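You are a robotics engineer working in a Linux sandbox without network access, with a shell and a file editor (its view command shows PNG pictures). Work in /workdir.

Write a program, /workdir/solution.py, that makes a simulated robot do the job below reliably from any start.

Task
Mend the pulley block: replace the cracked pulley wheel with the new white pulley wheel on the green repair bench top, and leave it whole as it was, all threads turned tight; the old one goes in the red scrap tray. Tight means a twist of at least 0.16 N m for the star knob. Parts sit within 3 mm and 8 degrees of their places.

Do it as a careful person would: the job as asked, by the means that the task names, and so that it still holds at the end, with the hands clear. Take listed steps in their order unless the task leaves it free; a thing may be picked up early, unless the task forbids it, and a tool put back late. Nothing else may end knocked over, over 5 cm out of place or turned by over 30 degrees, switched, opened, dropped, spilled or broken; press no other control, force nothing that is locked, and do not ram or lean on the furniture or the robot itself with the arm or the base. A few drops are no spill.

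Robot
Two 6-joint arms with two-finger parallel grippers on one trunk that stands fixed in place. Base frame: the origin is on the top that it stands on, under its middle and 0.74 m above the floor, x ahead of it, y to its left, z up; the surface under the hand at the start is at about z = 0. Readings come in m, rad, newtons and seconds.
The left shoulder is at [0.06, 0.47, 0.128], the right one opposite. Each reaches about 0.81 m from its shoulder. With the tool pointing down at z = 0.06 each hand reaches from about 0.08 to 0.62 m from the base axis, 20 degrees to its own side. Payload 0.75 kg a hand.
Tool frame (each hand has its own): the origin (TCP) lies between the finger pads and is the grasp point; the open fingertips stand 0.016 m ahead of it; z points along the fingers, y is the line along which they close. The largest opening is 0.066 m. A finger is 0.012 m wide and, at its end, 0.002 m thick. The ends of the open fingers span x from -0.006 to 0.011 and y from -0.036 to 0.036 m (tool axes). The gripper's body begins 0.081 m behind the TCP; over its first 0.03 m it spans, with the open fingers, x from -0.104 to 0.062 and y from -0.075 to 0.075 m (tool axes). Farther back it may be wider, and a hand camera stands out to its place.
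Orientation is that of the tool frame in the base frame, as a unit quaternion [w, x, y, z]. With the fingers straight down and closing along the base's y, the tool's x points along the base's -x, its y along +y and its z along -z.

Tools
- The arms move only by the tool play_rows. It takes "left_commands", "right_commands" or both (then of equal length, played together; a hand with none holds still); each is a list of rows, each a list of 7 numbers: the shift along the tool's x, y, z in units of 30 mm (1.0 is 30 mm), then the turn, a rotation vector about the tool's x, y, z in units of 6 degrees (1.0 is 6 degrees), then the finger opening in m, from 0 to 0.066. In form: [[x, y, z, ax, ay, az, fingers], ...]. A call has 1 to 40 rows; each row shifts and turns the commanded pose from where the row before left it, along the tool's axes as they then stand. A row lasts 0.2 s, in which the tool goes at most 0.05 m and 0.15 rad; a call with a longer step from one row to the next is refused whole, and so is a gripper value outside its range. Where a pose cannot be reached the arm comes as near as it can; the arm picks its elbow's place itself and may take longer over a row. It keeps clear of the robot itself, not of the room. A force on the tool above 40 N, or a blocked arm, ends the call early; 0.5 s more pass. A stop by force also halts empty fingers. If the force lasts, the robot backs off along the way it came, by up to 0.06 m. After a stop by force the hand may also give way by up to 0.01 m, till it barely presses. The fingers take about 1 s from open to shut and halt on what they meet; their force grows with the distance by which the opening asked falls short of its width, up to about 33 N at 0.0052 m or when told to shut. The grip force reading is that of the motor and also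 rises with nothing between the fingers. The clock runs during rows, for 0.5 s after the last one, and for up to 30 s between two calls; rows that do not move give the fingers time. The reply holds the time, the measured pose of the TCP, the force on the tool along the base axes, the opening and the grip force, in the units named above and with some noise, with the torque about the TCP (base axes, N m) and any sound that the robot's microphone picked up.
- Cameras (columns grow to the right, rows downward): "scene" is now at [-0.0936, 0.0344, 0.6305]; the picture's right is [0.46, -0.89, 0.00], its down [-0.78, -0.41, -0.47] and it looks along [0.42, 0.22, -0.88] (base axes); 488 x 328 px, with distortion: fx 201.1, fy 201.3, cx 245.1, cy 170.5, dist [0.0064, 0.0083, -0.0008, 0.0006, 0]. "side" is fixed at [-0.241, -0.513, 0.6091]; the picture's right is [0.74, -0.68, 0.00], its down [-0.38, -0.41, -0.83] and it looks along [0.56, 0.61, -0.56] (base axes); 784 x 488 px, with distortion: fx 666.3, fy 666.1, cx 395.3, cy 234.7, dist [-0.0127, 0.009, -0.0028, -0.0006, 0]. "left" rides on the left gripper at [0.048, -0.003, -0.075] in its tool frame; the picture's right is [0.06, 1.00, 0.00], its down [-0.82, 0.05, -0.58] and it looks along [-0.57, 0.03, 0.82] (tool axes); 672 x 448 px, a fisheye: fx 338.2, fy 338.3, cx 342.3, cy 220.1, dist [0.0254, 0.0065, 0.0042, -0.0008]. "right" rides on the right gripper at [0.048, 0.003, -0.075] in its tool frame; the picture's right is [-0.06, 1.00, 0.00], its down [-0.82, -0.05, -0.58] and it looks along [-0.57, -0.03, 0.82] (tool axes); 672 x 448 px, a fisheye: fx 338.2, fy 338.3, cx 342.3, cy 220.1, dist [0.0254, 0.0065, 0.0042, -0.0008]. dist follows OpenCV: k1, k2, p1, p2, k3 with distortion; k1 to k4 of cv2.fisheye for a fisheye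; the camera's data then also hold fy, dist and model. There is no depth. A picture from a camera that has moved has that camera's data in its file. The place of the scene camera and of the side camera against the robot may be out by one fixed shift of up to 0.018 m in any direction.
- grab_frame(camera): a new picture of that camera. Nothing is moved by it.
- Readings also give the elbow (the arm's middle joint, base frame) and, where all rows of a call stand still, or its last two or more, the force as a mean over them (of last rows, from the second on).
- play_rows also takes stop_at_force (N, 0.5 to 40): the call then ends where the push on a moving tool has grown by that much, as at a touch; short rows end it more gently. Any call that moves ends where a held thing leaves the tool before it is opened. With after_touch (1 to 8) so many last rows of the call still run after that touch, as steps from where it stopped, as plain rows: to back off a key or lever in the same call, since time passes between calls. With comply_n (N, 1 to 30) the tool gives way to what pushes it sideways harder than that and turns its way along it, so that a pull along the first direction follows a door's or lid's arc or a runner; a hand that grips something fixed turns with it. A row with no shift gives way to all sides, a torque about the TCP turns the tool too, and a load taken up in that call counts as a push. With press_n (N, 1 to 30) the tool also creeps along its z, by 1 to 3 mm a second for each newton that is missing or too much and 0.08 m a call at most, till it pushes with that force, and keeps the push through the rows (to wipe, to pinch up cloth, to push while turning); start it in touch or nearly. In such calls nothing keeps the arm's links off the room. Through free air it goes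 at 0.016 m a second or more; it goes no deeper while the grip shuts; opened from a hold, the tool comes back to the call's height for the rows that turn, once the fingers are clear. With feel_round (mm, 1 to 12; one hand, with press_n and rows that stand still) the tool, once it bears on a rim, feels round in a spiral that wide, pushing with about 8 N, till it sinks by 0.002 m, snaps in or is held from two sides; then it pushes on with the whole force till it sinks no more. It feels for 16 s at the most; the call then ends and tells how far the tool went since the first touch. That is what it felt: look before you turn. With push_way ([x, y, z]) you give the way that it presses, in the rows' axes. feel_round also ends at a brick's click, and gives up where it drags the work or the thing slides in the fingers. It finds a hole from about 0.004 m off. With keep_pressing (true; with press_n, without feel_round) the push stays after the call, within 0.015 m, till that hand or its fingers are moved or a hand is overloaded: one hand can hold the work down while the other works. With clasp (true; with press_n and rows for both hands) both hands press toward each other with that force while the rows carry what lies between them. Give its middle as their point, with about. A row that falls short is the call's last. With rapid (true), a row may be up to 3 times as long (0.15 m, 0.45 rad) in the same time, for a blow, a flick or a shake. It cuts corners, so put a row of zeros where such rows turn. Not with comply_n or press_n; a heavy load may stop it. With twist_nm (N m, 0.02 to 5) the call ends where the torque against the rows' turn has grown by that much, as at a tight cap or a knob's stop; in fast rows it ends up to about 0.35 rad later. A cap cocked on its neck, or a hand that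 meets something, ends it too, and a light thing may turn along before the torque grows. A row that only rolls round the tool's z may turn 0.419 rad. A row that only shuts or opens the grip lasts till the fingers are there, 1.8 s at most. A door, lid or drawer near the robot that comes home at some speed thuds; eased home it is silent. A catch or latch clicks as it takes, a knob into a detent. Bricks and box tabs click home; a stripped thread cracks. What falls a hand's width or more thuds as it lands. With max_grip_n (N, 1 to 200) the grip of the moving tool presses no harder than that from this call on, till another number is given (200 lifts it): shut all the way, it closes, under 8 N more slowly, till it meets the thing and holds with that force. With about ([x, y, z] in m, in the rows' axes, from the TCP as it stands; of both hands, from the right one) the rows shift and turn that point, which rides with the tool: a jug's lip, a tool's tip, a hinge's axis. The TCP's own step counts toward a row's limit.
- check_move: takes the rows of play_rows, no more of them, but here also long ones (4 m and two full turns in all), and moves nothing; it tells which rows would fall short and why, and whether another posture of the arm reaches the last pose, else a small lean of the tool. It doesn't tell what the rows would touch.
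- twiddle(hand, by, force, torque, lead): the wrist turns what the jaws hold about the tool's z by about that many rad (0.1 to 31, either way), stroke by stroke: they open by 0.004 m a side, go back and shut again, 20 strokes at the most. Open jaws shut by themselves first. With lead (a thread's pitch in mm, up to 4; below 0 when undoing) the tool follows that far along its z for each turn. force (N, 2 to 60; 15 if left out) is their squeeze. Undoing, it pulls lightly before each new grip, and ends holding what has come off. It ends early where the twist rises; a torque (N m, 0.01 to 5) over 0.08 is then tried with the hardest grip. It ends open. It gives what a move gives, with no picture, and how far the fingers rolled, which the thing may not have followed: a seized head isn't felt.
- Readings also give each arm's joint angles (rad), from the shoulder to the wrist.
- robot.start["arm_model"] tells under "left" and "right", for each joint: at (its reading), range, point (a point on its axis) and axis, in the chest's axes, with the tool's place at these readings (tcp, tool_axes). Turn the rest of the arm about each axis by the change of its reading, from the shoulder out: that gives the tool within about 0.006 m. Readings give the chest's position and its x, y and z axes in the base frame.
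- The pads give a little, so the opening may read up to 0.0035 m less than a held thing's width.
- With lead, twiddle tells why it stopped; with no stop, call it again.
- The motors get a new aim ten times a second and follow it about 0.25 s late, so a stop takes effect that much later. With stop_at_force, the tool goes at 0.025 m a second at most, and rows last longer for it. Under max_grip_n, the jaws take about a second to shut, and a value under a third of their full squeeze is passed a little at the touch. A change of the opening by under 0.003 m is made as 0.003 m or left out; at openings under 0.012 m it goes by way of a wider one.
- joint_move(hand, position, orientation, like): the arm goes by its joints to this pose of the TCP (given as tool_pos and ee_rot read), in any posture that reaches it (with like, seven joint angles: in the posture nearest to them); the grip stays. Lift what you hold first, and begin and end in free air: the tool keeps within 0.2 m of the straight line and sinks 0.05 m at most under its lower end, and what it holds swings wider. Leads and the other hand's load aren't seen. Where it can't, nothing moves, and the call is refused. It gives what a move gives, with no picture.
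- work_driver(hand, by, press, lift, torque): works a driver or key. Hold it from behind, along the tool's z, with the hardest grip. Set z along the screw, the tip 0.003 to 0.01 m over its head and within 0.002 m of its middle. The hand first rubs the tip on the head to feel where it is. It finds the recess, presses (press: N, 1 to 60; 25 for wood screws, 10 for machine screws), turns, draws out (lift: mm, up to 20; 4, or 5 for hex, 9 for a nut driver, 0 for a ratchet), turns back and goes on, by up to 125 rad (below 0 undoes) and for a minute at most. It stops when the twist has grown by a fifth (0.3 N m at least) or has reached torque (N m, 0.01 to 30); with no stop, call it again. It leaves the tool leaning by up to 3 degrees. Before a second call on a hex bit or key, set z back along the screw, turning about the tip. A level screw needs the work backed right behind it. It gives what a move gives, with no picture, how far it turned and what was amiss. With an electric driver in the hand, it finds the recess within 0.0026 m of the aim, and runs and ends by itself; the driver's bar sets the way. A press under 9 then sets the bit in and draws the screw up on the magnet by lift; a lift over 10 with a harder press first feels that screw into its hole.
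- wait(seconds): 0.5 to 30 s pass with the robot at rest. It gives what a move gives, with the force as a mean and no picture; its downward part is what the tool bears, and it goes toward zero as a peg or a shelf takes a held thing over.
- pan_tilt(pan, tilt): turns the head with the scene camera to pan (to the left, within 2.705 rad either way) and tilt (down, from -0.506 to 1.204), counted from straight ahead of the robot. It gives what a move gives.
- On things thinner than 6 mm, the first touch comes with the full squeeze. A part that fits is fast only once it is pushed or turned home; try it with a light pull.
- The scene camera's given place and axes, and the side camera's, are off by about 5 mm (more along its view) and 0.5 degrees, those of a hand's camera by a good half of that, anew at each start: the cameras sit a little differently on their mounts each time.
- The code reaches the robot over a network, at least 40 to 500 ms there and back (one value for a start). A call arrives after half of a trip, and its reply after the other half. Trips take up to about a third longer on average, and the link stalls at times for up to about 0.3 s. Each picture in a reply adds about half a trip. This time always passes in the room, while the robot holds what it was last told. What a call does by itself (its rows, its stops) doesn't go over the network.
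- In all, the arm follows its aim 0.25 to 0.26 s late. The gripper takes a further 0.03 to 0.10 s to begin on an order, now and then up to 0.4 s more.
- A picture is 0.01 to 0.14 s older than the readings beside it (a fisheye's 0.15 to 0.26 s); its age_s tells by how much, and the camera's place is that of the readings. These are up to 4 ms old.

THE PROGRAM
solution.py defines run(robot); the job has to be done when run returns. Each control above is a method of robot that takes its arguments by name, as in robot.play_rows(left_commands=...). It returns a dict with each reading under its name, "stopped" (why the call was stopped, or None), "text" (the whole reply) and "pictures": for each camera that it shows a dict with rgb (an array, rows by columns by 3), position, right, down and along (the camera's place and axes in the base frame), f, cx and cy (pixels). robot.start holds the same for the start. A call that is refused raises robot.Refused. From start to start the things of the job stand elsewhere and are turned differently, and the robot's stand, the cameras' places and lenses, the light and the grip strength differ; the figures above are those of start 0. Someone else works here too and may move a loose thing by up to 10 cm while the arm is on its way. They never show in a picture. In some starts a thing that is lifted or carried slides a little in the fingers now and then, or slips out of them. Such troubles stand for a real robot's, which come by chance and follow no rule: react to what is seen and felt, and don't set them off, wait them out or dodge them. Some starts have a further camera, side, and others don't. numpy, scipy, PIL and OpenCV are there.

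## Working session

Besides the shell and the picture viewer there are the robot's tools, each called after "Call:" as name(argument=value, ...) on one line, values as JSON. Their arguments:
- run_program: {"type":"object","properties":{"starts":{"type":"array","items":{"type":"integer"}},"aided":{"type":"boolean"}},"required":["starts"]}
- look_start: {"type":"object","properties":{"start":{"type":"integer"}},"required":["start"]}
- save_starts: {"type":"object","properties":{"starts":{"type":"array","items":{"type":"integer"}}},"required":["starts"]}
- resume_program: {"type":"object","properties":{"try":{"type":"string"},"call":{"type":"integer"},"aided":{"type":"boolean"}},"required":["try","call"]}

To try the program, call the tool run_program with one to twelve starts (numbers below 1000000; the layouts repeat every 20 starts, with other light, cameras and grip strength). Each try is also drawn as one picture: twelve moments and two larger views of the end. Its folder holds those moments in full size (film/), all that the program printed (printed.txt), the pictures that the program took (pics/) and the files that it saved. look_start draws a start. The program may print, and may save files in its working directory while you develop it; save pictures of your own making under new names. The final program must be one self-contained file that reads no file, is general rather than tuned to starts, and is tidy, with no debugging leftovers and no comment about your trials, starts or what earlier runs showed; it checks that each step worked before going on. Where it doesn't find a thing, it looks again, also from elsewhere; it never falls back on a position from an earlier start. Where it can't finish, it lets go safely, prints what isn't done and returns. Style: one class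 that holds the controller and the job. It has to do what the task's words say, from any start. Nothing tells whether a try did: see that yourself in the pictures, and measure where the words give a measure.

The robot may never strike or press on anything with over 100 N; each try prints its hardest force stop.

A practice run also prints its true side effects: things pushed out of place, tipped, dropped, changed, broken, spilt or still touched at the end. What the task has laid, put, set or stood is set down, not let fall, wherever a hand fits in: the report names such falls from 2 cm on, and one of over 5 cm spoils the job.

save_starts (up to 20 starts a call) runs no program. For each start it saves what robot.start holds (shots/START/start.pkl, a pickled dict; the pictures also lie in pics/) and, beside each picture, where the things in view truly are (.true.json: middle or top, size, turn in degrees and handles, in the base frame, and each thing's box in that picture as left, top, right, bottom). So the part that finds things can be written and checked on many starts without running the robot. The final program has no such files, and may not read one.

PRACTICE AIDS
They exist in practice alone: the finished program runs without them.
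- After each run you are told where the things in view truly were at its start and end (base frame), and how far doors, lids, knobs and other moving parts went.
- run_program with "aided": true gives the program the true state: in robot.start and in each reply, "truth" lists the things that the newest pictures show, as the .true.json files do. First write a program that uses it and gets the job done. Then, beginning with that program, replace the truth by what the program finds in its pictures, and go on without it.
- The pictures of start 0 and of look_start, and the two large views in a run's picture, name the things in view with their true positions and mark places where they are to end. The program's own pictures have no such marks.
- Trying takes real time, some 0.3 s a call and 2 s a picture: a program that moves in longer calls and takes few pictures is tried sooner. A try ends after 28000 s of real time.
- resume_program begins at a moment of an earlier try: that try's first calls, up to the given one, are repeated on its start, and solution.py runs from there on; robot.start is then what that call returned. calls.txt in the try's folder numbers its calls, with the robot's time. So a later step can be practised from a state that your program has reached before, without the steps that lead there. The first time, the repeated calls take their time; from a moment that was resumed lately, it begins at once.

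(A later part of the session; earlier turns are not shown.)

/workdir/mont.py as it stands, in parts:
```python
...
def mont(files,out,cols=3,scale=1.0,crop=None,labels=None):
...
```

```bash
cd /workdir; cat job.py
```

```text
"""Mends the pulley block: takes it apart, swaps the cracked wheel and builds it up again.

Lengths are in metres and angles in radians. The world frame is the block's own: its origin lies on the bench
under the block's middle, y runs along the block and z points up. Poses are 4x4 matrices.
"""
from types import SimpleNamespace

import cv2
import numpy as np
from numpy.linalg import inv, norm, solve
from scipy.ndimage import gaussian_filter1d
from scipy.spatial.transform import Rotation

JOINTS = [0, 1, 3, 4, 5, 6]
OPEN = 0.066
TIP = 0.016
PAD_X = 0.004
AXLE_Y = 0.0431
AXLE_TOP = 0.082
COLOURS = dict(bench=(90, 130, 115), lime=(140, 165, 22), cradle=(58, 60, 70), black=(50, 52, 58),
               white=(200, 204, 204), brown=(130, 100, 45), brass=(130, 90, 25), steel=(140, 145, 145),
               red=(180, 50, 50))
MATERIALS = list(COLOURS)


def pose(shift=(0, 0, 0), turn=(0, 0, 0)):
    T = np.eye(4)
    T[:3, :3] = cv2.Rodrigues(np.array(turn, float))[0]
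    T[:3, 3] = shift
    return T


def twist(T):
    return np.r_[T[:3, 3], Rotation.from_matrix(T[:3, :3]).as_rotvec()]


def apply(T, points):
    return points @ T[:3, :3].T + T[:3, 3]


def downward(place, yaw):
    """Pose of a tool that points straight down."""
    return pose(place, (0, 0, yaw)) @ np.diag([-1.0, 1, -1, 1])


def gap(A, B):
    """Shift and turn, along the world's axes, that take pose B to pose A."""
    return np.r_[A[:3, 3] - B[:3, 3], Rotation.from_matrix(A[:3, :3] @ B[:3, :3].T).as_rotvec()]


def jacobian(f, x, step=1e-6):
    r = f(x)
    return r, np.array([(f(x + e) - r) / step for e in np.eye(len(x)) * step]).T


def camera_pose(pic):
    T = pose(pic['position'])
    T[:3, :3] = Rotation.from_matrix(np.array([pic['right'], pic['down'], pic['along']]).T).as_matrix()
    return T


def project(pic, P):
    """Pixels of points given in the camera's frame."""
    d = pic['dist']
    if pic['model'] == 'fisheye':
        r = np.hypot(P[..., 0], P[..., 1]) + 1e-12
        t = np.arctan2(r, P[..., 2])
        t2 = t * t
        s = t * (1 + t2 * (d[0] + t2 * (d[1] + t2 * (d[2] + t2 * d[3])))) / r
        x, y = P[..., 0] * s, P[..., 1] * s
    else:
        a, b = P[..., 0] / P[..., 2], P[..., 1] / P[..., 2]
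        r2 = a * a + b * b
        s = 1 + r2 * (d[0] + r2 * (d[1] + r2 * d[4]))
        x = a * s + 2 * d[2] * a * b + d[3] * (r2 + 2 * a * a)
        y = b * s + d[2] * (r2 + 2 * b * b) + 2 * d[3] * a * b
    return np.stack([pic['f'] * x + pic['cx'], pic['fy'] * y + pic['cy']], -1)


def rays(pic, pixels):
    """Unit rays, in the camera's frame, through these pixels."""
    K = np.array([[pic['f'], 0, pic['cx']], [0, pic['fy'], pic['cy']], [0, 0, 1]])
    undo = cv2.fisheye.undistortPoints if pic['model'] == 'fisheye' else cv2.undistortPoints
    xy = undo(np.asarray(pixels, float).reshape(-1, 1, 2), K, np.array(pic['dist'], float)).reshape(-1, 2)
    D = np.c_[xy, np.ones(len(xy))]
    return D / norm(D, axis=1)[:, None]


def sample(image, pixels):
    grid = pixels.reshape(len(pixels), -1, 2).astype(np.float32)
    values = cv2.remap(image, grid, None, cv2.INTER_LINEAR, borderMode=cv2.BORDER_REPLICATE)
    return values.reshape(*pixels.shape[:-1], -1)


def tint(rgb):
    """Colour as yellowness, greenness and log brightness."""
    rgb = np.asarray(rgb, np.float32)
    level = rgb.mean(-1) + 20
    return np.stack([(rgb[..., 1] - rgb[..., 2]) / level, (rgb[..., 1] - rgb[..., 0]) / level,
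                     0.35 * np.log(level)], -1)


TINTS = tint(list(COLOURS.values()))


def solid(kind, a, b, z0, z1, material, at=(0, 0, 0), edges=True):
    """A box of half sides a and b, or a cylinder of radius a, from height z0 to z1."""
    return SimpleNamespace(kind=kind, a=a, b=b, z0=z0, z1=z1, material=MATERIALS.index(material), T=pose(at),
                           edges=edges)


def placed(T, solids):
    return [SimpleNamespace(**{**vars(s), 'T': T @ s.T}) for s in solids]


def wheel_shape(material):
    return [solid('cyl', 0.0292, 0, 0.0012, 0.0023, material), solid('cyl', 0.023, 0, 0.002, 0.016, material, edges=False),
            solid('cyl', 0.0292, 0, 0.0158, 0.0168, material)]


SHAPES = dict(
    knob=[solid('cyl', 0.0105, 0, 0, 0.014, 'black', edges=False), solid('cyl', 0.0205, 0, 0.014, 0.027, 'black', edges=False)],
    washer=[solid('cyl', 0.013, 0, 0, 0.008, 'steel', edges=False)],
    cover=[solid('box', 0.016, 0.09, 0.0002, 0.008, 'lime')],
    spacer=[solid('cyl', 0.01, 0, 0, 0.008, 'brass', edges=False)],
    wheel=wheel_shape('white'), cracked=wheel_shape('brown'))
FIXTURE = [solid('box', 0.0302, 0.1022, 0, 0.0116, 'cradle'), solid('box', 0.0265, 0.0985, 0.0116, 0.018, 'cradle'),
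           solid('box', 0.0179, 0.0899, 0.018, 0.0196, 'lime')]
for _end in (-1, 1):
    FIXTURE += [solid('box', 0.0112, 0.0093, 0, 0.0047, 'cradle', (0, 0.115 * _end, 0)),
                solid('cyl', 0.0045, 0, 0.0047, 0.006, 'white', (0, 0.115 * _end, 0), False),
                solid('cyl', 0.004, 0, 0.02, 0.054, 'steel', (0, 0.081 * _end, 0), False),
                solid('cyl', 0.01, 0, 0.02, 0.028, 'brass', (0, AXLE_Y * _end, 0), False),
                solid('cyl', 0.005, 0, 0.028, AXLE_TOP, 'steel', (0, AXLE_Y * _end, 0), False)]


def cast(solids, origin, D):
    """Distance to, and index of, the first solid on each ray; index -1 is the bench."""
    with np.errstate(all='ignore'):
        best = np.where(D[:, 2] < 0, -origin[2] / D[:, 2], 9.0)
        who = np.full(len(D), -1)
        for i, s in enumerate(solids):
            o, d = (origin - s.T[:3, 3]) @ s.T[:3, :3], D @ s.T[:3, :3]
            slabs = [(2, s.z0, s.z1)] + ([(0, -s.a, s.a), (1, -s.b, s.b)] if s.kind == 'box' else [])
            near, far = -np.inf, np.inf
            for k, low, high in slabs:
                t0, t1 = (low - o[k]) / d[:, k], (high - o[k]) / d[:, k]
                near, far = np.maximum(near, np.minimum(t0, t1)), np.minimum(far, np.maximum(t0, t1))
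            if s.kind != 'box':
                A, B = d[:, 0] ** 2 + d[:, 1] ** 2, d[:, :2] @ o[:2]
                root = np.sqrt(B * B - A * (o[:2] @ o[:2] - s.a ** 2))
                near, far = np.maximum(near, (-B - root) / A), np.minimum(far, (-B + root) / A)
            hit = (near < far) & (near > 0) & (near < best)
            best = np.where(hit, near, best)
            who[hit] = i
    return best, who


def outline(s, eye, step=0.002):
    """Points on a solid's edges as seen from the eye, and the edges' directions there."""
    lines, points, tangents = [], [], []
    if s.kind == 'box':
        corners = np.array([(-1, -1), (1, -1), (1, 1), (-1, 1)]) * [s.a, s.b]
        lines = [((*corners[k - 1], z), (*corners[k], z)) for k in range(4) for z in (s.z0, s.z1)]
    else:
        angle = np.linspace(0, 2 * np.pi, max(24, int(6.28 * s.a / step)), endpoint=False)
        for z in (s.z0, s.z1):
            points.append(np.c_[s.a * np.cos(angle), s.a * np.sin(angle), np.full(len(angle), z)])
            tangents.append(np.c_[-np.sin(angle), np.cos(angle), 0 * angle])
        o = (eye - s.T[:3, 3]) @ s.T[:3, :3]
        corners = []
        if np.hypot(*o[:2]) > 1.3 * s.a:
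            sides = np.arctan2(o[1], o[0]) + np.array([-1, 1]) * np.arccos(s.a / np.hypot(*o[:2]))
            corners = s.a * np.c_[np.cos(sides), np.sin(sides)]
    lines += [((*c, s.z0), (*c, s.z1)) for c in corners if s.z1 - s.z0 > 0.005]
    for start, end in np.array(lines):
        length = norm(end - start)
        along = np.linspace(0.002, length - 0.002, max(2, int(length / step)))[:, None]
        points.append(start + along * (end - start) / length)
        tangents.append(np.tile((end - start) / length, (len(along), 1)))
    return apply(s.T, np.vstack(points)), np.vstack(tangents) @ s.T[:3, :3].T


def normals(pic, camera, points, tangents):
    """Pixels of edge points, and the edges' normals in the picture."""
    into = inv(camera)
    pixels = project(pic, apply(into, points))
    along = project(pic, apply(into, points + 1e-4 * tangents)) - pixels
    return pixels, along[:, ::-1] * [1, -1] / (norm(along, axis=1)[:, None] + 1e-12)


def profiles(pic, pixels, normal, offsets):
    """The picture's colours across edge points."""
    across = pixels[:, None, None] + offsets[None, :, None, None] * normal[:, None, None]
    along = np.array([-1.5, 0, 1.5])[None, None, :, None] * (normal[:, ::-1] * [1, -1])[:, None, None]
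    return sample(pic['rgb'].astype(np.float32), across + along).mean(2)


def refine_edge(colours, offsets, index):
    """Offset of the steepest colour step near each index, and whether there is one."""
    row = np.arange(len(index))
    step = colours[row, index + 5] - colours[row, index - 5]
    slope = gaussian_filter1d(np.einsum('nsk,nk->ns', colours, step), 1.5, axis=1, order=1)
    peak = np.where(abs(np.arange(len(offsets)) - index[:, None]) <= 4, slope, -1e9).argmax(1)
    a, b, c = slope[row, peak - 1], slope[row, peak], slope[row, peak + 1]
    return offsets[peak] + 0.25 * (a - c) / np.minimum(a - 2 * b + c, -1e-6), (b >= a) & (b >= c)


def match_edges(pic, camera, solids, wanted, reach, hidden):
    """Finds in the picture the visible edges of the solids with the wanted indices."""
    eye = camera[:3, 3]
    found = [(*outline(solids[i], eye), i) for i in wanted if solids[i].edges]
    points, tangents = np.vstack([f[0] for f in found]), np.vstack([f[1] for f in found])
    owner = np.concatenate([np.full(len(f[0]), f[2]) for f in found])
    pixels, normal = normals(pic, camera, points, tangents)
    keep = ((pixels > 5) & (pixels < np.array(hidden.shape[::-1]) - 6)).all(1)
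    keep[keep] = ~hidden[pixels[keep, 1].astype(int), pixels[keep, 0].astype(int)]
    if keep.sum() < 8:
        return None
    points, owner, pixels, normal = points[keep], owner[keep], pixels[keep], normal[keep]
    beside = pixels + np.array([-2.5, -0.3, 0.3, 2.5])[:, None, None] * normal
    depth, who = (v.reshape(4, -1) for v in cast(solids, eye, rays(pic, beside) @ camera[:3, :3].T))
    material = np.array([s.material for s in solids] + [0])[who]
    distance = norm(points - eye, axis=1)
    keep = ((who[1:3] == owner) & (abs(depth[1:3] - distance) < 0.003)).any(0) & (depth[1:3].min(0) > distance - 0.003)
    keep &= (material[0] == material[1]) & (material[1] != material[2]) & (material[2] == material[3])
    if keep.sum() < 8:
        return None
    points, pixels, normal = points[keep], pixels[keep], normal[keep]
    before, after = TINTS[material[1, keep]][:, None], TINTS[material[2, keep]][:, None]
    offsets = np.arange(-reach - 4, reach + 4.01, 0.5)
    colours = profiles(pic, pixels, normal, offsets)
    tints, step = tint(colours), after - before
    rise = 7 * gaussian_filter1d((tints * step).sum(2) / (step * step).sum(2), 2.0, axis=1, order=1)
    odd = sum(norm((np.roll(tints, k, 1) - t) * [1, 1, 0.5], axis=2) for k, t in ((6, before), (-6, after)))
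    score = np.minimum(rise, 0.8) * np.exp(-0.5 * (offsets / (reach + 1)) ** 2 - (odd / 0.9) ** 2) + 1e-3 * rise
    score[:, :8] = score[:, -8:] = -1
    offset, good = refine_edge(colours, offsets, score.argmax(1))
    good &= score.max(1) > 0.12
    return SimpleNamespace(points=points[good], normal=normal[good], tried=len(points),
                           pixels=(pixels + offset[:, None] * normal)[good])


def misfit(pic, camera, points, edges):
    return ((project(pic, apply(inv(camera), points)) - edges.pixels) * edges.normal).sum(1)


def robust_step(residuals, x, prior, scale):
    """Gauss-Newton steps on edge residuals; gives the parameters, their information and the residuals."""
    for _ in range(4):
        r, J = jacobian(residuals, x)
        weight = 1.3 / (1 + (r / scale) ** 2)
        information = J.T @ (J * weight[:, None])
        x = x - solve(information + prior, J.T @ (weight * r) + prior @ x)
    return x, information, residuals(x)


def finger_edges(width):
    """Points on the fingers' outline near the tips, and its directions, in the tool's frame."""
    points, tangents = [], []
    for s in (-1, 1):
        near, far = np.array([0.00948, s * width / 2, TIP]), np.array([-0.00086, s * width / 2, TIP])
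        for start, way, sign, steps in ((near, (0.1728, 0.5245 * s, -1), s, np.linspace(0.003, 0.025, 12)),
                                        (near, far - near, -s, np.linspace(0.2, 0.8, 8)),
                                        (far, (-0.361, 0.0998 * s, -1), -s, np.linspace(0.003, 0.03, 12))):
            points.append(start + steps[:, None] * way)
            tangents.append(np.tile(sign * np.array(way) / norm(way), (len(steps), 1)))
    return np.vstack(points), np.vstack(tangents)


class Trouble(Exception):
    """A step that did not work."""


class PulleyMender:
    # Calibration of an arm: joint offsets, camera mount, and the base's shift and turn against the block.
    SPREAD = np.array([0.03] * 6 + [0.003, 0.003, 0.005] + [0.004] * 3 + [0.03, 0.03, 0.004, 0.003, 0.003, 0.08])

    def __init__(self, robot):
        self.robot = robot
        self.arms = {name: self.make_arm(name) for name in ('left', 'right')}
        self.parts = {}
        self.note(robot.start)

    # ---- arms ----

    def make_arm(self, name):
        start = self.robot.start
        model, chest = start['arm_model'][name], np.array(start['chest position'])
        home = pose(model['tcp'] + chest)
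        home[:3, :3] = Rotation.from_matrix(np.array(model['tool_axes']).T).as_matrix()
        axes = np.array(model['axis'])[JOINTS]
        tool = self.read_pose(start, name)
        return SimpleNamespace(
            name=name, side=1 if name == 'left' else -1, at=np.array(model['at'])[JOINTS], home=home,
            limits=np.array(model['range'])[JOINTS], axes=axes / norm(axes, axis=1)[:, None],
            pivots=np.array(model['point'])[JOINTS] + chest, command=tool, opening=OPEN, held=None,
            mount=inv(tool) @ camera_pose(start['pictures'][name]), base=np.eye(4), calibration=np.zeros(18),
            views=[], finger_views=[], lead=np.array([[-3.8, -22, -7, -3, -4, -4], [1.5, 4, 8, 5, 2, 1]]) * 1e-3)

    @staticmethod
    def read_pose(reply, name):
        T = pose(reply[name + '_tool_pos'])
        T[:3, :3] = Rotation.from_quat(np.roll(reply[name + '_ee_rot'], -1)).as_matrix()
        return T

    def note(self, reply):
        """Takes in a reply's readings; the finely read tool position sharpens the coarsely read joints."""
        self.reply = reply
        for arm in self.arms.values():
            q = np.array(reply[arm.name + '_joint angles'])[JOINTS]
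            T, J = self.forward(arm, q)
            weighted = J.T * np.array([1e8] * 3 + [2e6] * 3)
            arm.q = q + solve(weighted @ J + 1e7 * np.eye(6), weighted @ gap(self.read_pose(reply, arm.name), T))
            arm.width = reply[arm.name + '_width']
        return reply

    @staticmethod
    def forward(arm, q):
        """Tool pose and Jacobian in the base frame, as the motors read them."""
        T, axes, pivots = np.eye(4), [], []
        for axis, pivot, angle in zip(arm.axes, arm.pivots, q - arm.at):
            axes.append(T[:3, :3] @ axis)
            pivots.append(apply(T, pivot))
            turn = pose(turn=axis * angle)
            turn[:3, 3] = pivot - turn[:3, :3] @ pivot
            T = T @ turn
        T = T @ arm.home
        return T, np.vstack([np.cross(axes, T[:3, 3] - pivots).T, np.transpose(axes)])

    def inverse(self, arm, T, q):
        """Joint readings for a tool pose in the base frame, or None if it is out of reach."""
        for _ in range(30):
            now, J = self.forward(arm, q)
            error = gap(T, now)
            if norm(error) < 1e-6:
                return q
            step = solve(J.T @ J + 1e-7 * np.eye(6), J.T @ error)
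            q = np.clip(q + step * min(1, 0.4 / abs(step).max()), *arm.limits.T)
        return None

    @staticmethod
    def base(arm, calibration=None):
        c = arm.calibration if calibration is None else calibration
        return pose(c[12:15], c[15:18]) @ arm.base

    def tool(self, arm, q=None, calibration=None):
        """True pose of the tool in the world."""
        c = arm.calibration if calibration is None else calibration
        return self.base(arm, c) @ self.forward(arm, (arm.q if q is None else q) + c[:6])[0]

    @staticmethod
    def mount(arm, calibration=None):
        c = arm.calibration if calibration is None else calibration
        return arm.mount @ pose(c[6:9], c[9:12])

    def joints_for(self, arm, T, near=None):
        offsets = arm.calibration[:6]
        q = self.inverse(arm, inv(self.base(arm)) @ T, (arm.q if near is None else near) + offsets)
        return None if q is None else q - offsets

    def play(self, arm, commands, still=2, **options):
        """Takes the commanded pose through these base-frame poses, one row each."""
        rows = []
        for T in commands:
            step = twist(inv(arm.command) @ T)
            rows.append([*(step[:3] / 0.03), *(np.degrees(step[3:]) / 6), arm.opening])
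            arm.command = T
        rows += [[0] * 6 + [arm.opening]] * still
        for first in range(0, len(rows), 40):
            self.note(self.robot.play_rows(**{arm.name + '_commands': rows[first:first + 40]}, **options))
            if self.reply['stopped']:
                self.resync(arm)
                raise Trouble(f"the {arm.name} arm was stopped: {self.reply['stopped']}")

    def resync(self, arm):
        arm.command = self.forward(arm, arm.q + arm.lead.mean(0))[0]

    def move(self, arm, *goals, step=0.025, learn=True, still=2, **options):
        """Moves the true tool pose along straight lines, each joint's command leading it by its friction."""
        start, before, commands = self.tool(arm), arm.q, []
        aim = self.inverse(arm, arm.command, arm.q)
        aim = arm.q if aim is None else aim
        q, anchor, way = arm.q, arm.q, np.zeros(6)
        for goal in goals:
            change = gap(goal, start)
            count = int(np.ceil(max(norm(change[:3]) / step, norm(change[3:]) / 0.11, 1e-6)))
            for share in np.arange(1, count + 1) / count:
                T = pose(turn=share * change[3:]) @ start
                T[:3, 3] = start[:3, 3] + share * change[:3]
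                q = self.joints_for(arm, T, q)
                if q is None:
                    raise Trouble(f'a place is out of reach of the {arm.name} arm')
                moving = abs(q - anchor) > np.array([0.4, 1.5, 0.7, 1.5, 1.0, 1.5]) * 1e-3
                way = np.where(moving, np.sign(q - anchor), way)
                anchor = np.where(moving, q, anchor)
                aim = np.where(moving, q + np.where(way > 0, arm.lead[1], arm.lead[0]), aim)
                commands.append(self.forward(arm, aim)[0])
            start = goal
        self.play(arm, commands, still, **options)
        if learn:
            for j in np.flatnonzero(way):
                k = int(way[j] > 0)
                arm.lead[k, j] += 0.7 * np.clip(anchor[j] - arm.q[j], -0.006, 0.006)
            arm.lead[1] = np.maximum(arm.lead[1], arm.lead[0] + 0.001)
        return gap(goals[-1], self.tool(arm))

    def settle(self, arm, goal, within=0.0004, tries=5):
        """Repeats a move until the tool stands at the goal."""
        for _ in range(tries):
            error = gap(goal, self.tool(arm))
            if norm(error[:2]) < within and abs(error[2]) < 3 * within and norm(error[3:]) < 20 * within:
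                break
            self.move(arm, goal, still=1)
        return gap(goal, self.tool(arm))

    def grip(self, arm, opening, **options):
        arm.opening = opening
        self.play(arm, [], still=2, **options)
        return arm.width

    # ---- seeing ----

    def snap(self, arm):
        return self.robot.grab_frame(camera=arm.name)['pictures'][arm.name]

    def finger_mask(self, arm, pic):
        """The pixels that the fingers cover."""
        mask = np.zeros(pic['rgb'].shape[:2], np.uint8)
        for s in (-1, 1):
            rim = [(0.0181, 0.09, -0.034), (0.0138, 0.0131, -0.009), (0.0095, 0, TIP), (-0.0009, 0, TIP),
                   (-0.0189, 0.005, -0.034), (-0.04, 0.008, -0.08), (-0.04, 0.09, -0.08)]
            rim = np.array(rim) * [1, s, 1] + [0, s * arm.width / 2, 0]
            rim = np.vstack([np.linspace(a, b, 8) for a, b in zip(rim, np.roll(rim, -1, 0))])
            cv2.fillPoly(mask, [project(pic, apply(inv(self.mount(arm)), rim)).astype(np.int32)], 1)
        return cv2.dilate(mask, np.ones((9, 9))) > 0

    def see_fingers(self, arm, pic):
        """Measures how the camera sits on the hand from the outline of the empty fingers."""
        points, tangents = finger_edges(arm.width)
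        x, prior = arm.calibration[6:12], np.diag(self.SPREAD[6:12] ** -2)
        for reach in (25, 15, 10, 6, 4):
            pixels, normal = normals(pic, arm.mount @ pose(x[:3], x[3:]), points, tangents)
            offsets = np.arange(-reach - 4, reach + 4.01, 0.5)
            colours = profiles(pic, pixels, normal, offsets)
            rise = gaussian_filter1d(np.log(colours.mean(2) + 10), 2, axis=1, order=1) * np.exp(-(offsets / reach) ** 2)
            offset, good = refine_edge(colours, offsets, rise[:, 8:-8].argmax(1) + 8)
            edges = SimpleNamespace(pixels=(pixels + offset[:, None] * normal)[good], normal=normal[good])
            x, information, r = robust_step(
                lambda v: misfit(pic, arm.mount @ pose(v[:3], v[3:]), points[good], edges), x, prior, reach / 6)
        if (abs(r) < 0.6).sum() > 0.7 * len(points):
            arm.finger_views.append((x, information))
            self.calibrate(arm)

    def solids(self):
        """The model of everything known, in the world."""
        solids = list(FIXTURE)
        for part in self.parts.values():
            solids += placed(self.where(part), SHAPES[part.kind])
        return solids

    def where(self, part):
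        for arm in self.arms.values():
            if arm.held is part:
                return self.tool(arm) @ part.in_hand
        return part.T

    def block_solids(self):
        """The model, and the indices of the solids that stand in the block."""
        wanted, count = list(range(len(FIXTURE))), len(FIXTURE)
        for part in self.parts.values():
            size = len(SHAPES[part.kind])
            wanted += list(range(count, count + size)) if part.seated else []
            count += size
        return self.solids(), wanted

    @staticmethod
    def coarse_turn(pic, camera, solids, hidden, span=0.16):
        """Turns the camera so that the model's colours fall best on the picture's."""
        rows, columns = hidden.shape
        grid = np.mgrid[2:columns:7, 2:rows:7]
        D = rays(pic, grid.reshape(2, -1).T)
        who = cast(solids, camera[:3, 3], D @ camera[:3, :3].T)[1]
        near = cv2.dilate((who >= 0).reshape(grid.shape[1:]).astype(np.uint8), np.ones((5, 5))).ravel() > 0
        material, D = np.array([s.material for s in solids] + [0])[who][near], D[near]
        tints = cv2.GaussianBlur(tint(pic['rgb']), (0, 0), 1.5)
        alike = np.exp(-0.5 * (((tints[:, :, None] - TINTS) / [0.25, 0.18, 0.25]) ** 2).sum(-1))
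        alike[hidden] = 0.35
        alike = np.pad(alike, ((1, 1), (1, 1), (0, 0)), constant_values=0.35)
        best = np.zeros(3)
        for step, n in ((span / 4, 4), (span / 12, 2)):
            turns = best + np.mgrid[-n:n + 1, -n:n + 1, -n:n + 1].reshape(3, -1).T * step
            p = np.rint(project(pic, np.einsum('nj,gjk->gnk', D, Rotation.from_rotvec(turns).as_matrix()))).astype(int) + 1
            best = turns[alike[p[..., 1].clip(0, rows + 1), p[..., 0].clip(0, columns + 1), material].mean(1).argmax()]
        return camera @ pose(turn=best)

    def see_block(self, arm, pic):
        """Locates the hand's camera against the block and adds that view to the arm's calibration."""
        camera, hidden = self.tool(arm) @ self.mount(arm), self.finger_mask(arm, pic)
        solids, wanted = self.block_solids()
        rough = len(arm.views) < 3
        if rough:
            camera = self.coarse_turn(pic, camera, solids, hidden)
        prior = np.diag(np.repeat([0.02, 0.1] if rough else [0.003, 0.015], 3) ** -2)
        x = np.zeros(6)
        for reach in (12, 8, 5, 3, 3) if rough else (6, 3, 3):
            edges = match_edges(pic, camera @ pose(x[:3], x[3:]), solids, wanted, reach, hidden)
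            if edges is None or len(edges.points) < 40:
                return False
            x, information, r = robust_step(
                lambda v: misfit(pic, camera @ pose(v[:3], v[3:]), edges.points, edges), x, prior, 0.2 * reach)
        self.last_fit = (camera @ pose(x[:3], x[3:]), edges, r)
        if (abs(r) < 1).sum() < 0.6 * edges.tried:
            return False
        covariance = inv(information + 1e-2 * prior) + np.diag(np.repeat([0.0003, 0.002], 3) ** 2)
        arm.views.append((arm.q, camera @ pose(x[:3], x[3:]), np.linalg.cholesky(inv(covariance)).T))
        self.calibrate(arm)
        return True

    def calibrate(self, arm):
        def residuals(c):
            mount = self.mount(arm, c)
            return np.concatenate([root @ twist(inv(seen) @ self.tool(arm, q, c) @ mount)
                                   for q, seen, root in arm.views] + [c / self.SPREAD])

        for _ in range(2):
            r, J = jacobian(residuals, arm.calibration)
            information, slope = J.T @ J, J.T @ r
            for x, finger_information in arm.finger_views[-3:]:
                information[6:12, 6:12] += finger_information
                slope[6:12] += finger_information @ (arm.calibration[6:12] - x)
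            arm.calibration = arm.calibration - solve(information, slope)

    def add_part(self, name, kind, y, z):
        seat = pose((0, y, z))
        self.parts[name] = SimpleNamespace(name=name, kind=kind, seat=seat, T=seat, seated=True, in_hand=None)
```

```bash
cd /workdir; cat dev/dbg.py dev/exp1.py dev/lk.py solution.py mont.py
```

```text
import sys,pickle,time,copy,numpy as np,cv2
sys.path[:0]=['/workdir','/workdir/dev']
from job import *
np.set_printoptions(precision=2,suppress=True,linewidth=200)
class Spy:
    """counts calls, keeps texts"""
    def __init__(s,robot,n=0): s.r=robot;s.n=n;s.start=robot.start;s.Refused=robot.Refused;s.truth=None;s.log=open('texts.txt','w')
    def __getattr__(s,k):
        f=getattr(s.r,k)
        def g(**a):
            s.n+=1;r=f(**a)
            if 'truth' in r: s.truth=r['truth']
            t=[l for l in r['text'].split('\n') if not l.startswith(('left_','right_','chest','head','clock','taken','truth')) and 'joints allow' not in l]
            s.log.write(f"{s.n} {k} {({x:y for x,y in a.items() if 'commands' not in x})} t={r.get('clock')} stopped={r['stopped']} {t}\n");s.log.flush()
            return r
        return g
def state(j): return {k:v for k,v in vars(j).items() if k not in('robot',) and not callable(v)}
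def draw(pic,Tc,solids,edges=None,z=2,box=None):
    im=cv2.resize(pic['rgb'][:,:,::-1],None,fx=z,fy=z,interpolation=cv2.INTER_CUBIC);o=Tc[:3,3]
    for s in solids:
        X,t=outline(s,o,0.001);dist=np.linalg.norm(X-o,axis=1);d,w=cast(solids,o,(X-o)/dist[:,None])
        for p in project(pic,apply(inv(Tc),X[d>dist-0.0005])): 
            u,v=np.rint((p+.5)*z-.5).astype(int)
            if 0<=u<im.shape[1] and 0<=v<im.shape[0]: im[v:v+1+(z>2),u:u+1+(z>2)]=(255,0,255)
    if edges is not None:
        for p in edges.pixels: cv2.circle(im,tuple(np.rint((p+.5)*z-.5).astype(int)),1,(0,255,255),-1)
    return im if box is None else im[box[1]*z:box[3]*z,box[0]*z:box[2]*z]
from dbg import *
import time
class X(PulleyMender):
    def look(j,a,tag,block=True):
        pic=j.snap(a);before=j.tool(a);ok=j.see_block(a,pic) if block else None
        print('look',j.robot.n,tag,ok,'change',gap(j.tool(a),before)*1e3,(len(j.last_fit[2]),j.last_fit[1].tried,round(float(np.median(abs(j.last_fit[2]))),2)) if block else '')
        pickle.dump(dict(pic=pic,state=state(j),tag=tag,arm=a.name,truth=j.robot.truth),open(f'look{j.robot.n:03d}.pkl','wb'))
        return pic
    def tr(j,n): print('   truth',[(t['name'][:5],t['centre'],t['yaw'],t['tilt']) for t in j.robot.truth if any(m in t['name'] for m in n.split()) and 'centre' in t])
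    def ck(j,tag):
        pickle.dump(state(j),open(f'state{j.robot.n:03d}.pkl','wb'));print('CHECKPOINT',j.robot.n,tag,'clock',j.reply['clock'],'wall',round(time.time()-j.t0))
    def show(j,a,tag=''): print('  ',tag,'tcp',j.tool(a)[:3,3]*1e3,'w',a.width,'g',j.reply[a.name+'_gripper_force'],'F',j.reply[a.name+'_force'],'T',j.reply[a.name+'_ft_torque'],'q6',round(a.q[5],3),'t',j.reply['clock'],round(time.time()-j.t0))
    def roll(j,a,ang):
        n=int(np.ceil(abs(ang)/.41));a.command=a.command@pose(turn=(0,0,ang));return [[0,0,0,0,0,np.degrees(ang/n)/6,a.opening]]*n
    def rows(j,a,rows,**o): return j.note(j.robot.play_rows(**{a.name+'_commands':rows},**o))
    def home(j,a): j.move(a,downward((*j.tool(a)[:2,3],max(.15,j.tool(a)[2,3])),-a.side*np.pi/2),downward((-.03,.30*a.side,.2),-a.side*np.pi/2))
    def cal(j,a):
        s=a.side;Y=-s*np.pi/2
        for p,y in(((0,.09*s,.17),Y),((-.09,.03*s,.15),0),((0,.16*s,.09),Y),((.04,.09*s,.15),Y-.6*s),((0,.043*s,.14),Y)):
            if p[2]<.1: j.move(a,downward((p[0],p[1],.15),y))
            j.move(a,downward(p,y));pic=j.look(a,'cal')
            if p[2]<.1: j.move(a,downward((p[0],p[1],.15),y))
    def at(j,a,p,z,off=PAD_X): return downward((p[0],p[1],z),-a.side*np.pi/2)@pose((-off,0,0))
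    def unscrew(j,a,k,own=7):
        P=j.parts[k];a.opening=.05;G=j.at(a,P.T[:2,3],.095,0)
        j.move(a,pose((0,0,.04))@G);j.settle(a,pose((0,0,.04))@G);j.move(a,G,step=.01);j.show(a,'at knob')
        S=5*np.pi/3;sg=-a.side  # tool roll -> q6 change
        first=round((-a.side*S/2-a.q[5])*sg/(np.pi/3))*np.pi/3
        j.rows(a,j.roll(a,first));j.show(a,'wound')
        for i in range(own):
            a.opening=.03;rows=[[0]*6+[a.opening]]+j.roll(a,-S)+[[0]*6+[a.opening]]
            j.rows(a,rows,max_grip_n=15);j.show(a,'stroke')
            a.opening=.05;rows=[[0]*6+[a.opening]];a.command=a.command@pose((0,0,-.00125));rows+=[[0,0,-.00125/.03,0,0,0,a.opening]]+j.roll(a,S)
            j.rows(a,rows)
        j.look(a,'turned',False);j.tr('knob axle')
        for i in range(3):
            j.note(j.robot.twiddle(hand=a.name,by=-9,force=15,lead=-1.5));j.show(a,'twiddle');print([l for l in j.reply['text'].split('\n') if not l.startswith(('left_','right_','chest','head','clock','truth'))])
            j.look(a,'twiddled',False);j.tr('knob axle')
            if a.width<.04: break
        j.resync(a);a.opening=0.0
        j.hold(a,P,pose((0,0,.0115))@P.T)
    def hold(j,a,P,T=None): a.held=P;P.seated=False;P.in_hand=inv(j.tool(a))@(P.T if T is None else T)
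    def lift(j,a,z):
        T=j.tool(a);T[2,3]=z;j.move(a,T,step=.008,learn=False);j.show(a,'lifted')
    def park(j,a,xy,z0=0):
        P=a.held;h=P.in_hand[2,3];off=P.in_hand[0,3];z=j.tool(a)[2,3]
        j.move(a,j.at(a,xy,z,off));j.move(a,j.at(a,xy,z0+h+.02,off));j.look(a,'over bench '+P.name,False);j.show(a,'h=%.4f'%h)
        for d in(.004,.001,-.002,-.004): j.move(a,j.at(a,xy,z0+h+d,off),step=.005,learn=False);j.show(a,f'down {d}')
        P.T=j.where(P);P.T=pose((*P.T[:2,3],z0));a.held=None;j.resync(a);j.grip(a,min(OPEN,a.width+.016))
        j.move(a,j.at(a,xy,z0+.075,off),step=.015);j.look(a,'parked '+P.name,False);j.tr(dict(knob='knob',washer='washer',cover='cover',spacer='spacer',cracked='cracked')[P.kind]);j.move(a,j.at(a,xy,.15,off))
    def take(j,a,k,w,dz):
        P=j.parts[k];z=P.T[2,3]+TIP+dz;a.opening=w;G=j.at(a,P.T[:2,3],z)
        H=j.at(a,P.T[:2,3],.125);j.move(a,pose((0,0,.025))@H,H);j.settle(a,H);j.look(a,'over '+k)
        j.move(a,pose((0,0,.004))@G,step=.01);print('   err',j.settle(a,G,.0006,3)*1e3);j.show(a,'at')
        j.grip(a,0.0,max_grip_n=12);j.show(a,'gripped');j.hold(a,P);j.look(a,'gripped '+k,False)
        j.lift(a,.11);j.look(a,'lifted '+k);j.tr('axle washer cover cracked spacer');j.lift(a,.14)
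def setup(robot):
    robot=Spy(robot);j=X(robot);j.t0=time.time()
    yb=[t for t in robot.start['truth'] if t['name']=='axle plate'][0]['centre'][1]
    for a in j.arms.values(): a.base=pose((-.25,-yb,0)); j.see_fingers(a,robot.start['pictures'][a.name])
    for s,n in((-1,'A'),(1,'B')):
        j.add_part('wheel'+n,'cracked' if s<0 else 'wheel',s*AXLE_Y,.028);j.add_part('spacer'+n,'spacer',s*AXLE_Y,.046);j.add_part('washer'+n,'washer',s*AXLE_Y,.062);j.add_part('knob'+n,'knob',s*AXLE_Y,.071)
    j.add_part('cover','cover',0,.054)
    return j
def resume(robot,path,cls=X):
    n=int(path[-7:-4]);robot=Spy(robot,n);j=cls.__new__(cls);vars(j).update(pickle.load(open('/workdir/runs/'+path,'rb')));j.robot=robot;j.t0=time.time();return j
from dbg import *
from mont import mont
import glob
run=sys.argv[1];cols=int(sys.argv[2]);z=float(sys.argv[3]);box=eval(sys.argv[4]);ims=[];labs=[]
for n in sys.argv[5:]:
    d=pickle.load(open(glob.glob(f'/workdir/runs/{run}/look{int(n):03d}.pkl')[0],'rb'));ims.append(d['pic']['rgb'][:,:,::-1].copy());labs.append(n+' '+d['tag'])
mont(ims,'/workdir/view/a.png',cols,z,box,labs)
import sys; sys.path[:0]=['/workdir','/workdir/dev']
from exp1 import *
def run(robot):
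    j=setup(robot);L,R=j.arms['left'],j.arms['right']
    j.home(R);j.cal(L);j.ck('cal')
    j.unscrew(L,'knobB');j.ck('off');j.lift(L,.125);j.look(L,'lifted knob');j.tr('knob axle');j.lift(L,.15)
    j.park(L,(-.10,.12));j.ck('parked')
    j.move(L,j.at(L,(0,.1),.14));j.look(L,'axle');j.move(L,j.at(L,(0,.16),.15),j.at(L,(0,.16),.08));j.look(L,'axle');j.move(L,j.at(L,(0,.16),.15))
    j.take(L,'washerB',.04,.0015);j.park(L,(-.10,.05));j.ck('washer')
import sys,cv2,numpy as np,os
def mont(files,out,cols=3,scale=1.0,crop=None,labels=None):
    ims=[]
    for i,f in enumerate(files):
        im=cv2.imread(f) if isinstance(f,str) else f
        if crop: im=im[crop[1]:crop[3],crop[0]:crop[2]]
        if ims and (np.array(im.shape[:2])!=sh).any(): im=cv2.resize(im,(int(sh[1]),int(sh[0])),interpolation=cv2.INTER_CUBIC)
        sh=np.array(im.shape[:2])
        im=cv2.resize(im,None,fx=scale,fy=scale,interpolation=cv2.INTER_CUBIC if scale>=1 else cv2.INTER_AREA)
        lab=labels[i] if labels else (os.path.basename(f) if isinstance(f,str) else str(i))
        cv2.putText(im,lab,(4,14),0,0.5,(0,255,255),1); ims.append(im)
    while len(ims)%cols: ims.append(np.zeros_like(ims[0]))
    cv2.imwrite(out,np.vstack([np.hstack(ims[r:r+cols]) for r in range(0,len(ims),cols)]))
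if __name__=='__main__':
    mont(sys.argv[4:],sys.argv[1],int(sys.argv[2]),float(sys.argv[3]))
```

```bash
cd /workdir/dev; python3 lk.py 005_start0 3 0.9 "(0,0,672,448)" 36 42 53 56 58 66 69 71 82; cat ../runs/005_start0/printed.txt | cut -c1-330
```

```text
look 3 cal True change [ -3.56  -2.23   1.18 -37.56   7.99 -14.8 ] (412, 441, 0.23)
look 5 cal True change [ 2.82 -2.06  1.22  4.24  4.17 -2.59] (321, 330, 0.18)
look 8 cal True change [ 0.07  0.2   0.26  1.33 -1.09 -0.26] (424, 452, 0.22)
look 11 cal True change [ 0.08  0.47 -0.21 -0.07  0.43 -0.53] (461, 506, 0.25)
look 13 cal True change [ 0.   -0.07 -0.22  0.19  0.32  0.23] (334, 340, 0.19)
CHECKPOINT 13 cal clock 27.0 wall 36
   at knob tcp [-0.04 41.58 95.84] w 0.05 g 0.1 F [0.1, -1.0, 2.4] T [0.11, 0.07, 0.04] q6 -0.445 t 35.3 43
   wound tcp [-0.2  42.31 94.68] w 0.05 g 0.0 F [0.4, 0.9, 0.6] T [-0.06, -0.13, -0.05] q6 -2.534 t 37.0 45
   stroke tcp [ 0.35 42.18 95.61] w 0.0347 g 12.0 F [-1.5, 2.6, 2.8] T [-0.21, 0.12, -0.01] q6 2.684 t 41.5 54
   stroke tcp [ 0.12 42.51 95.74] w 0.0347 g 12.5 F [0.5, -1.1, 3.2] T [-0.12, 0.21, -0.01] q6 2.691 t 50.8 69
   stroke tcp [ 0.42 43.72 96.21] w 0.0347 g 16.0 F [-1.1, 2.5, 4.8] T [0.09, 0.15, -0.06] q6 2.686 t 59.5 82
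   stroke tcp [ 0.58 43.45 97.1 ] w 0.0349 g 12.0 F [1.0, -0.2, 3.2] T [-0.01, 0.17, -0.03] q6 2.691 t 68.7 98
   stroke tcp [ 0.36 43.7  97.96] w 0.0349 g 12.8 F [-1.1, 3.2, 2.2] T [-0.1, 0.16, -0.05] q6 2.686 t 77.0 111
   stroke tcp [ 0.4  43.58 98.62] w 0.0349 g 12.4 F [-0.3, 1.0, 0.9] T [-0.1, 0.24, -0.03] q6 2.688 t 85.3 125
   stroke tcp [ 0.32 43.91 99.93] w 0.0349 g 12.7 F [-1.3, 2.5, 1.1] T [-0.23, 0.18, -0.07] q6 2.686 t 93.5 138
look 36 turned None change [0. 0. 0. 0. 0. 0.] 
   truth [('star ', [0.25, 0.1, 0.093], -152.0, 0), ('star ', [0.25, 0.014, 0.084], -90.0, 0), ('axle ', [0.25, 0.057, 0.047], -90.0, 0)]
   twiddle tcp [  0.4   43.32 101.7 ] w 0.0538 g 0.2 F [-0.1, 1.8, -0.3] T [-0.14, -0.05, -0.04] q6 0.166 t 138.7 202
['fingers rolled: -9.006', 'strokes: 4']
look 38 twiddled None change [0. 0. 0. 0. 0. 0.] 
   truth [('star ', [0.25, 0.101, 0.093], 5.0, 0), ('star ', [0.25, 0.015, 0.084], -90.0, 0), ('axle ', [0.25, 0.058, 0.047], -90.0, 0)]
   twiddle tcp [ -0.12  42.63 100.14] w 0.0 g 25.9 F [0.9, -0.9, 1.1] T [0.09, 0.04, 0.0] q6 0.991 t 181.6 247
['fingers rolled: -5.585', 'strokes: 3', 'stopped: the grip shut on nothing']
look 40 twiddled None change [0. 0. 0. 0. 0. 0.] 
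   truth [('star ', [0.126, 0.208, 0.016], 19.0, 60), ('star ', [0.25, 0.015, 0.084], -90.0, 0), ('axle ', [0.25, 0.058, 0.047], -90.0, 0)]
CHECKPOINT 40 off clock 181.6 wall 248
   lifted tcp [ -0.34  43.49 121.2 ] w 0.0 g 25.7 F [-0.4, -0.2, -3.9] T [-0.1, -0.06, 0.0] q6 0.991 t 183.6 249
look 42 lifted knob True change [ 0.16 -0.15 -0.23  2.09  0.81 -1.06] (410, 416, 0.22)
   truth [('star ', [0.126, 0.208, 0.016], 19.0, 60), ('star ', [0.25, 0.015, 0.084], -90.0, 0), ('axle ', [0.25, 0.058, 0.047], -90.0, 0)]
   lifted tcp [ -0.89  44.56 146.  ] w 0.0 g 26.2 F [0.5, -0.2, -2.6] T [-0.1, -0.07, 0.03] q6 0.99 t 185.6 252
look 46 over bench knobB None change [0. 0. 0. 0. 0. 0.] 
   h=0.0176 tcp [-99.13 119.41  38.14] w 0.0 g 25.9 F [-0.9, -1.3, 2.8] T [0.17, 0.04, -0.01] q6 -0.272 t 191.4 258
   down 0.004 tcp [-100.18  119.79   20.58] w 0.0 g 26.0 F [0.7, -0.8, 2.7] T [0.13, 0.06, 0.0] q6 -0.274 t 193.4 259
   down 0.001 tcp [-99.92 119.97  18.54] w 0.0 g 26.1 F [0.0, -1.0, 1.1] T [0.15, 0.08, 0.01] q6 -0.272 t 194.6 260
   down -0.002 tcp [-100.    120.34   16.22] w 0.0 g 25.7 F [-0.8, 1.8, 15.5] T [0.17, 0.05, -0.03] q6 -0.272 t 195.8 261
   down -0.004 tcp [-99.98 120.26  16.28] w 0.0 g 25.5 F [-1.6, 4.3, 20.3] T [0.21, 0.08, 0.02] q6 -0.272 t 197.0 261
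look 53 parked knobB None change [0. 0. 0. 0. 0. 0.] 
   truth [('star ', [0.125, 0.21, 0.016], 18.0, 60), ('star ', [0.25, 0.015, 0.084], -90.0, 0)]
CHECKPOINT 54 parked clock 203.2 wall 267
look 56 axle True change [ 0.01 -0.02  0.08  0.34  0.05 -0.16] (294, 316, 0.28)
look 58 axle True change [ 0.18  0.03  0.13  0.52 -0.26 -0.18] (347, 426, 0.26)
look 66 over washerB True change [ 0.01 -0.09 -0.08 -0.1   0.24 -0.14] (389, 396, 0.17)
   err [ 0.36 -0.22 -1.59  0.93 -3.64 -0.22]
   at tcp [-0.36 39.32 81.09] w 0.04 g 0.1 F [0.2, -0.7, 2.4] T [0.12, 0.08, -0.01] q6 -0.447 t 218.9 283
   gripped tcp [ 0.11 39.82 80.49] w 0.0252 g 9.8 F [0.5, 0.1, 5.6] T [0.05, 0.06, 0.02] q6 -0.447 t 220.9 285
look 69 gripped washerB None change [0. 0. 0. 0. 0. 0.] 
   lifted tcp [  0.02  39.74 108.76] w 0.0252 g 9.4 F [-0.4, 0.0, -2.8] T [-0.14, -0.06, 0.03] q6 -0.45 t 222.8 289
look 71 lifted washerB True change [-0.   -0.08 -0.07  0.07  0.07 -0.18] (272, 278, 0.19)
   truth [('cover', [0.25, 0.058, 0.058], -90.0, 0), ('thick', [0.25, 0.101, 0.094], -90.0, 0), ('thick', [0.25, 0.015, 0.066], -90.0, 0), ('crack', [0.25, 0.015, 0.037], -90.0, 0), ('axle ', [0.25, 0.058, 0.047], -90.0, 0)]
   lifted tcp [  0.12  39.52 139.05] w 0.0252 g 9.6 F [0.6, -0.3, -3.8] T [-0.12, -0.06, -0.04] q6 -0.445 t 224.9 292
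look 75 over bench washerB None change [0. 0. 0. 0. 0. 0.] 
   h=0.0185 tcp [-98.68  45.74  39.71] w 0.0252 g 9.9 F [0.8, -1.1, 1.6] T [0.15, 0.07, 0.0] q6 -0.211 t 228.7 297
   down 0.004 tcp [-99.96  45.    23.23] w 0.0252 g 9.8 F [0.7, -0.7, 2.1] T [0.13, 0.0, -0.03] q6 -0.211 t 230.7 299
   down 0.001 tcp [-98.56  45.53  19.08] w 0.0252 g 9.7 F [0.0, -1.5, 2.2] T [0.11, 0.05, 0.01] q6 -0.215 t 231.8 300
   down -0.002 tcp [-98.65  45.16  18.25] w 0.0252 g 9.8 F [1.4, -0.9, 9.3] T [0.19, 0.09, 0.06] q6 -0.211 t 233.1 301
   down -0.004 tcp [-98.61  44.65  18.03] w 0.0252 g 9.5 F [0.3, 0.8, 11.8] T [0.23, 0.07, 0.04] q6 -0.211 t 234.3 303
look 82 parked washerB None change [0. 0. 0. 0. 0. 0.] 
   truth [('thick', [0.151, 0.106, 0.004], -90.0, 0), ('thick', [0.25, 0.015, 0.066], -90.0, 0)]
CHECKPOINT 83 washer clock 239.7 wall 307
```

View /workdir/view/a.png

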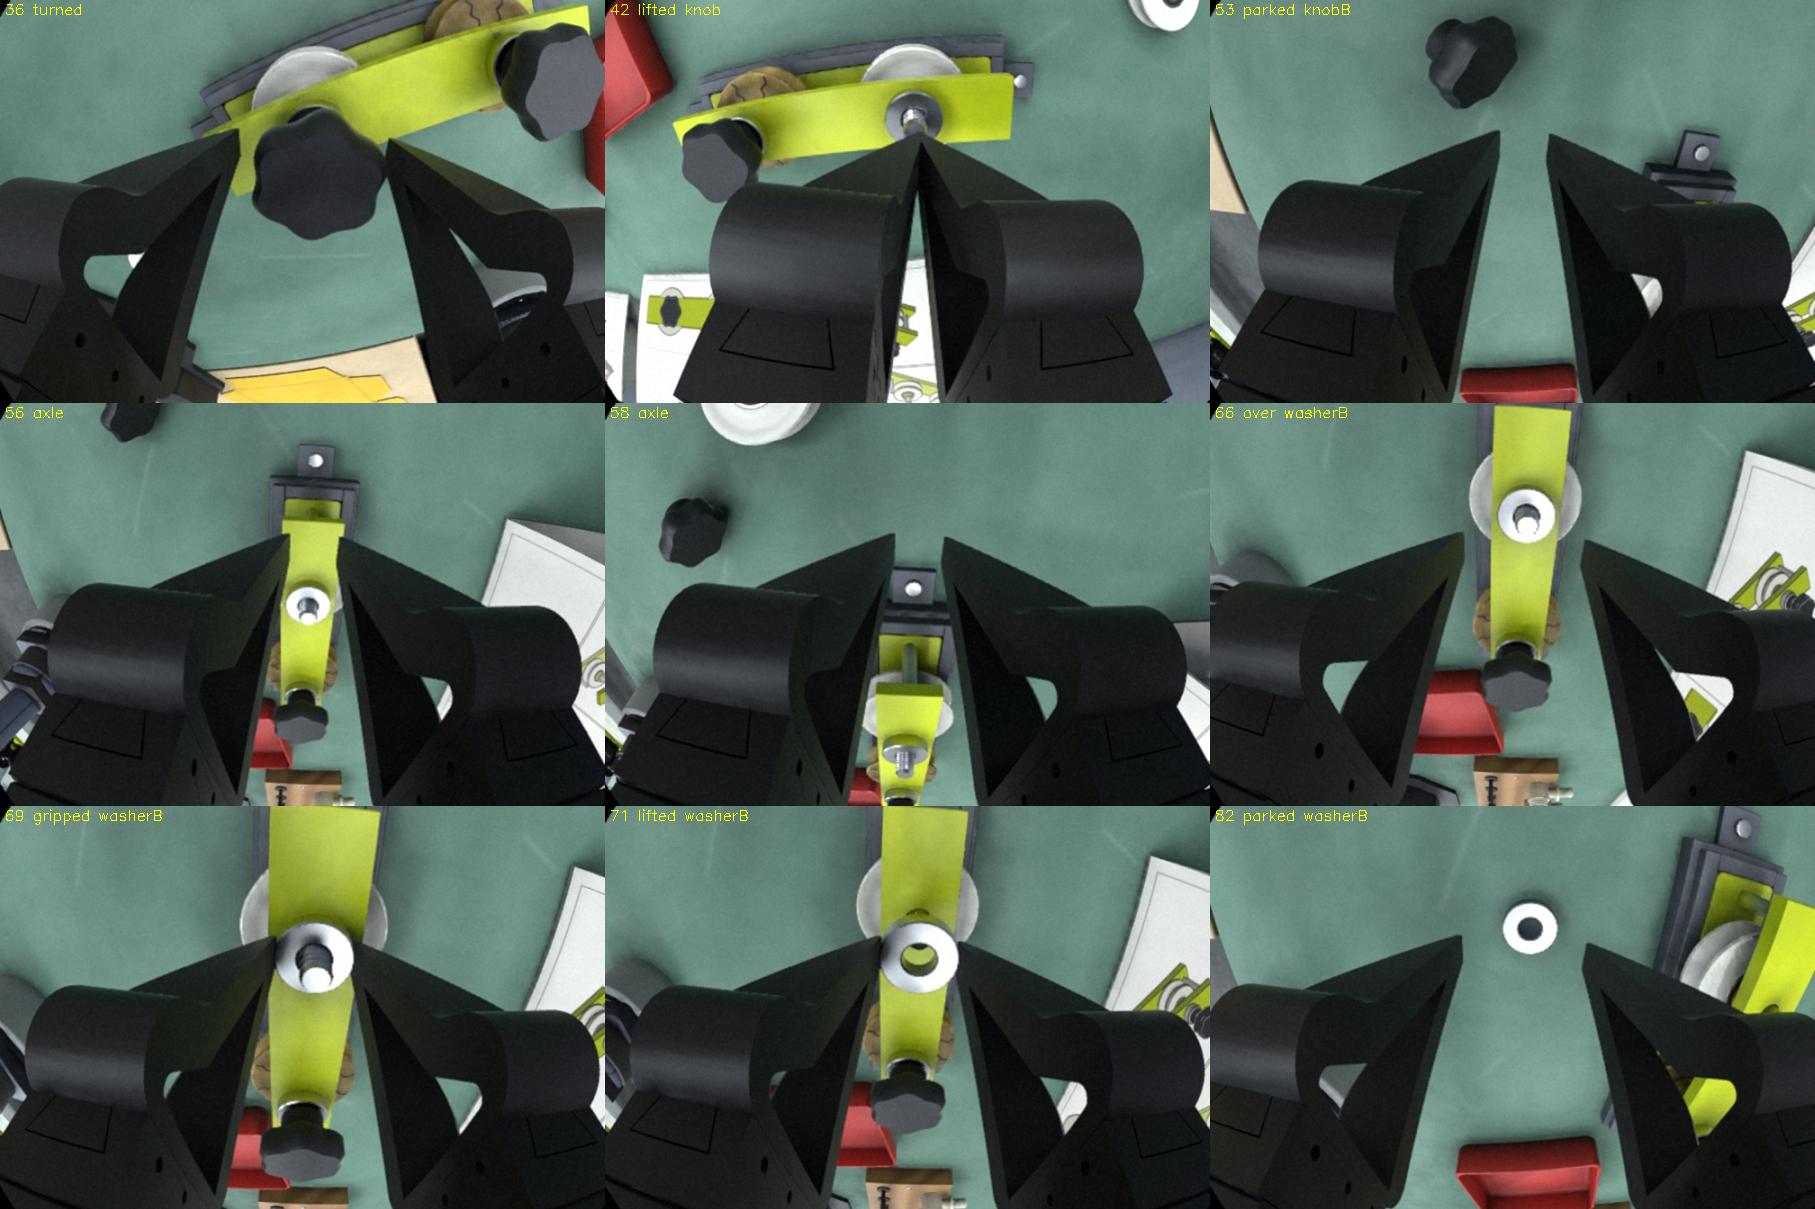

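```bash
cd /workdir/dev; cat > z1.py <<'E'
from dbg import *
from mont import mont
ims=[]
for n,(cx,cy) in ((69,(350,170)),(71,(350,170)),(58,(335,395)),(56,(343,228)),(66,(350,128)),(82,(355,135))):
    d=pickle.load(open(f'/workdir/runs/005_start0/look{n:03d}.pkl','rb'));im=d['pic']['rgb'][:,:,::-1]
    ims.append(im[cy-50:cy+50,cx-50:cx+50].copy())
mont(ims,'/workdir/view/a.png',3,5,None,list('abcdef'))
E
python3 z1.py
```

```text
(no output)
```

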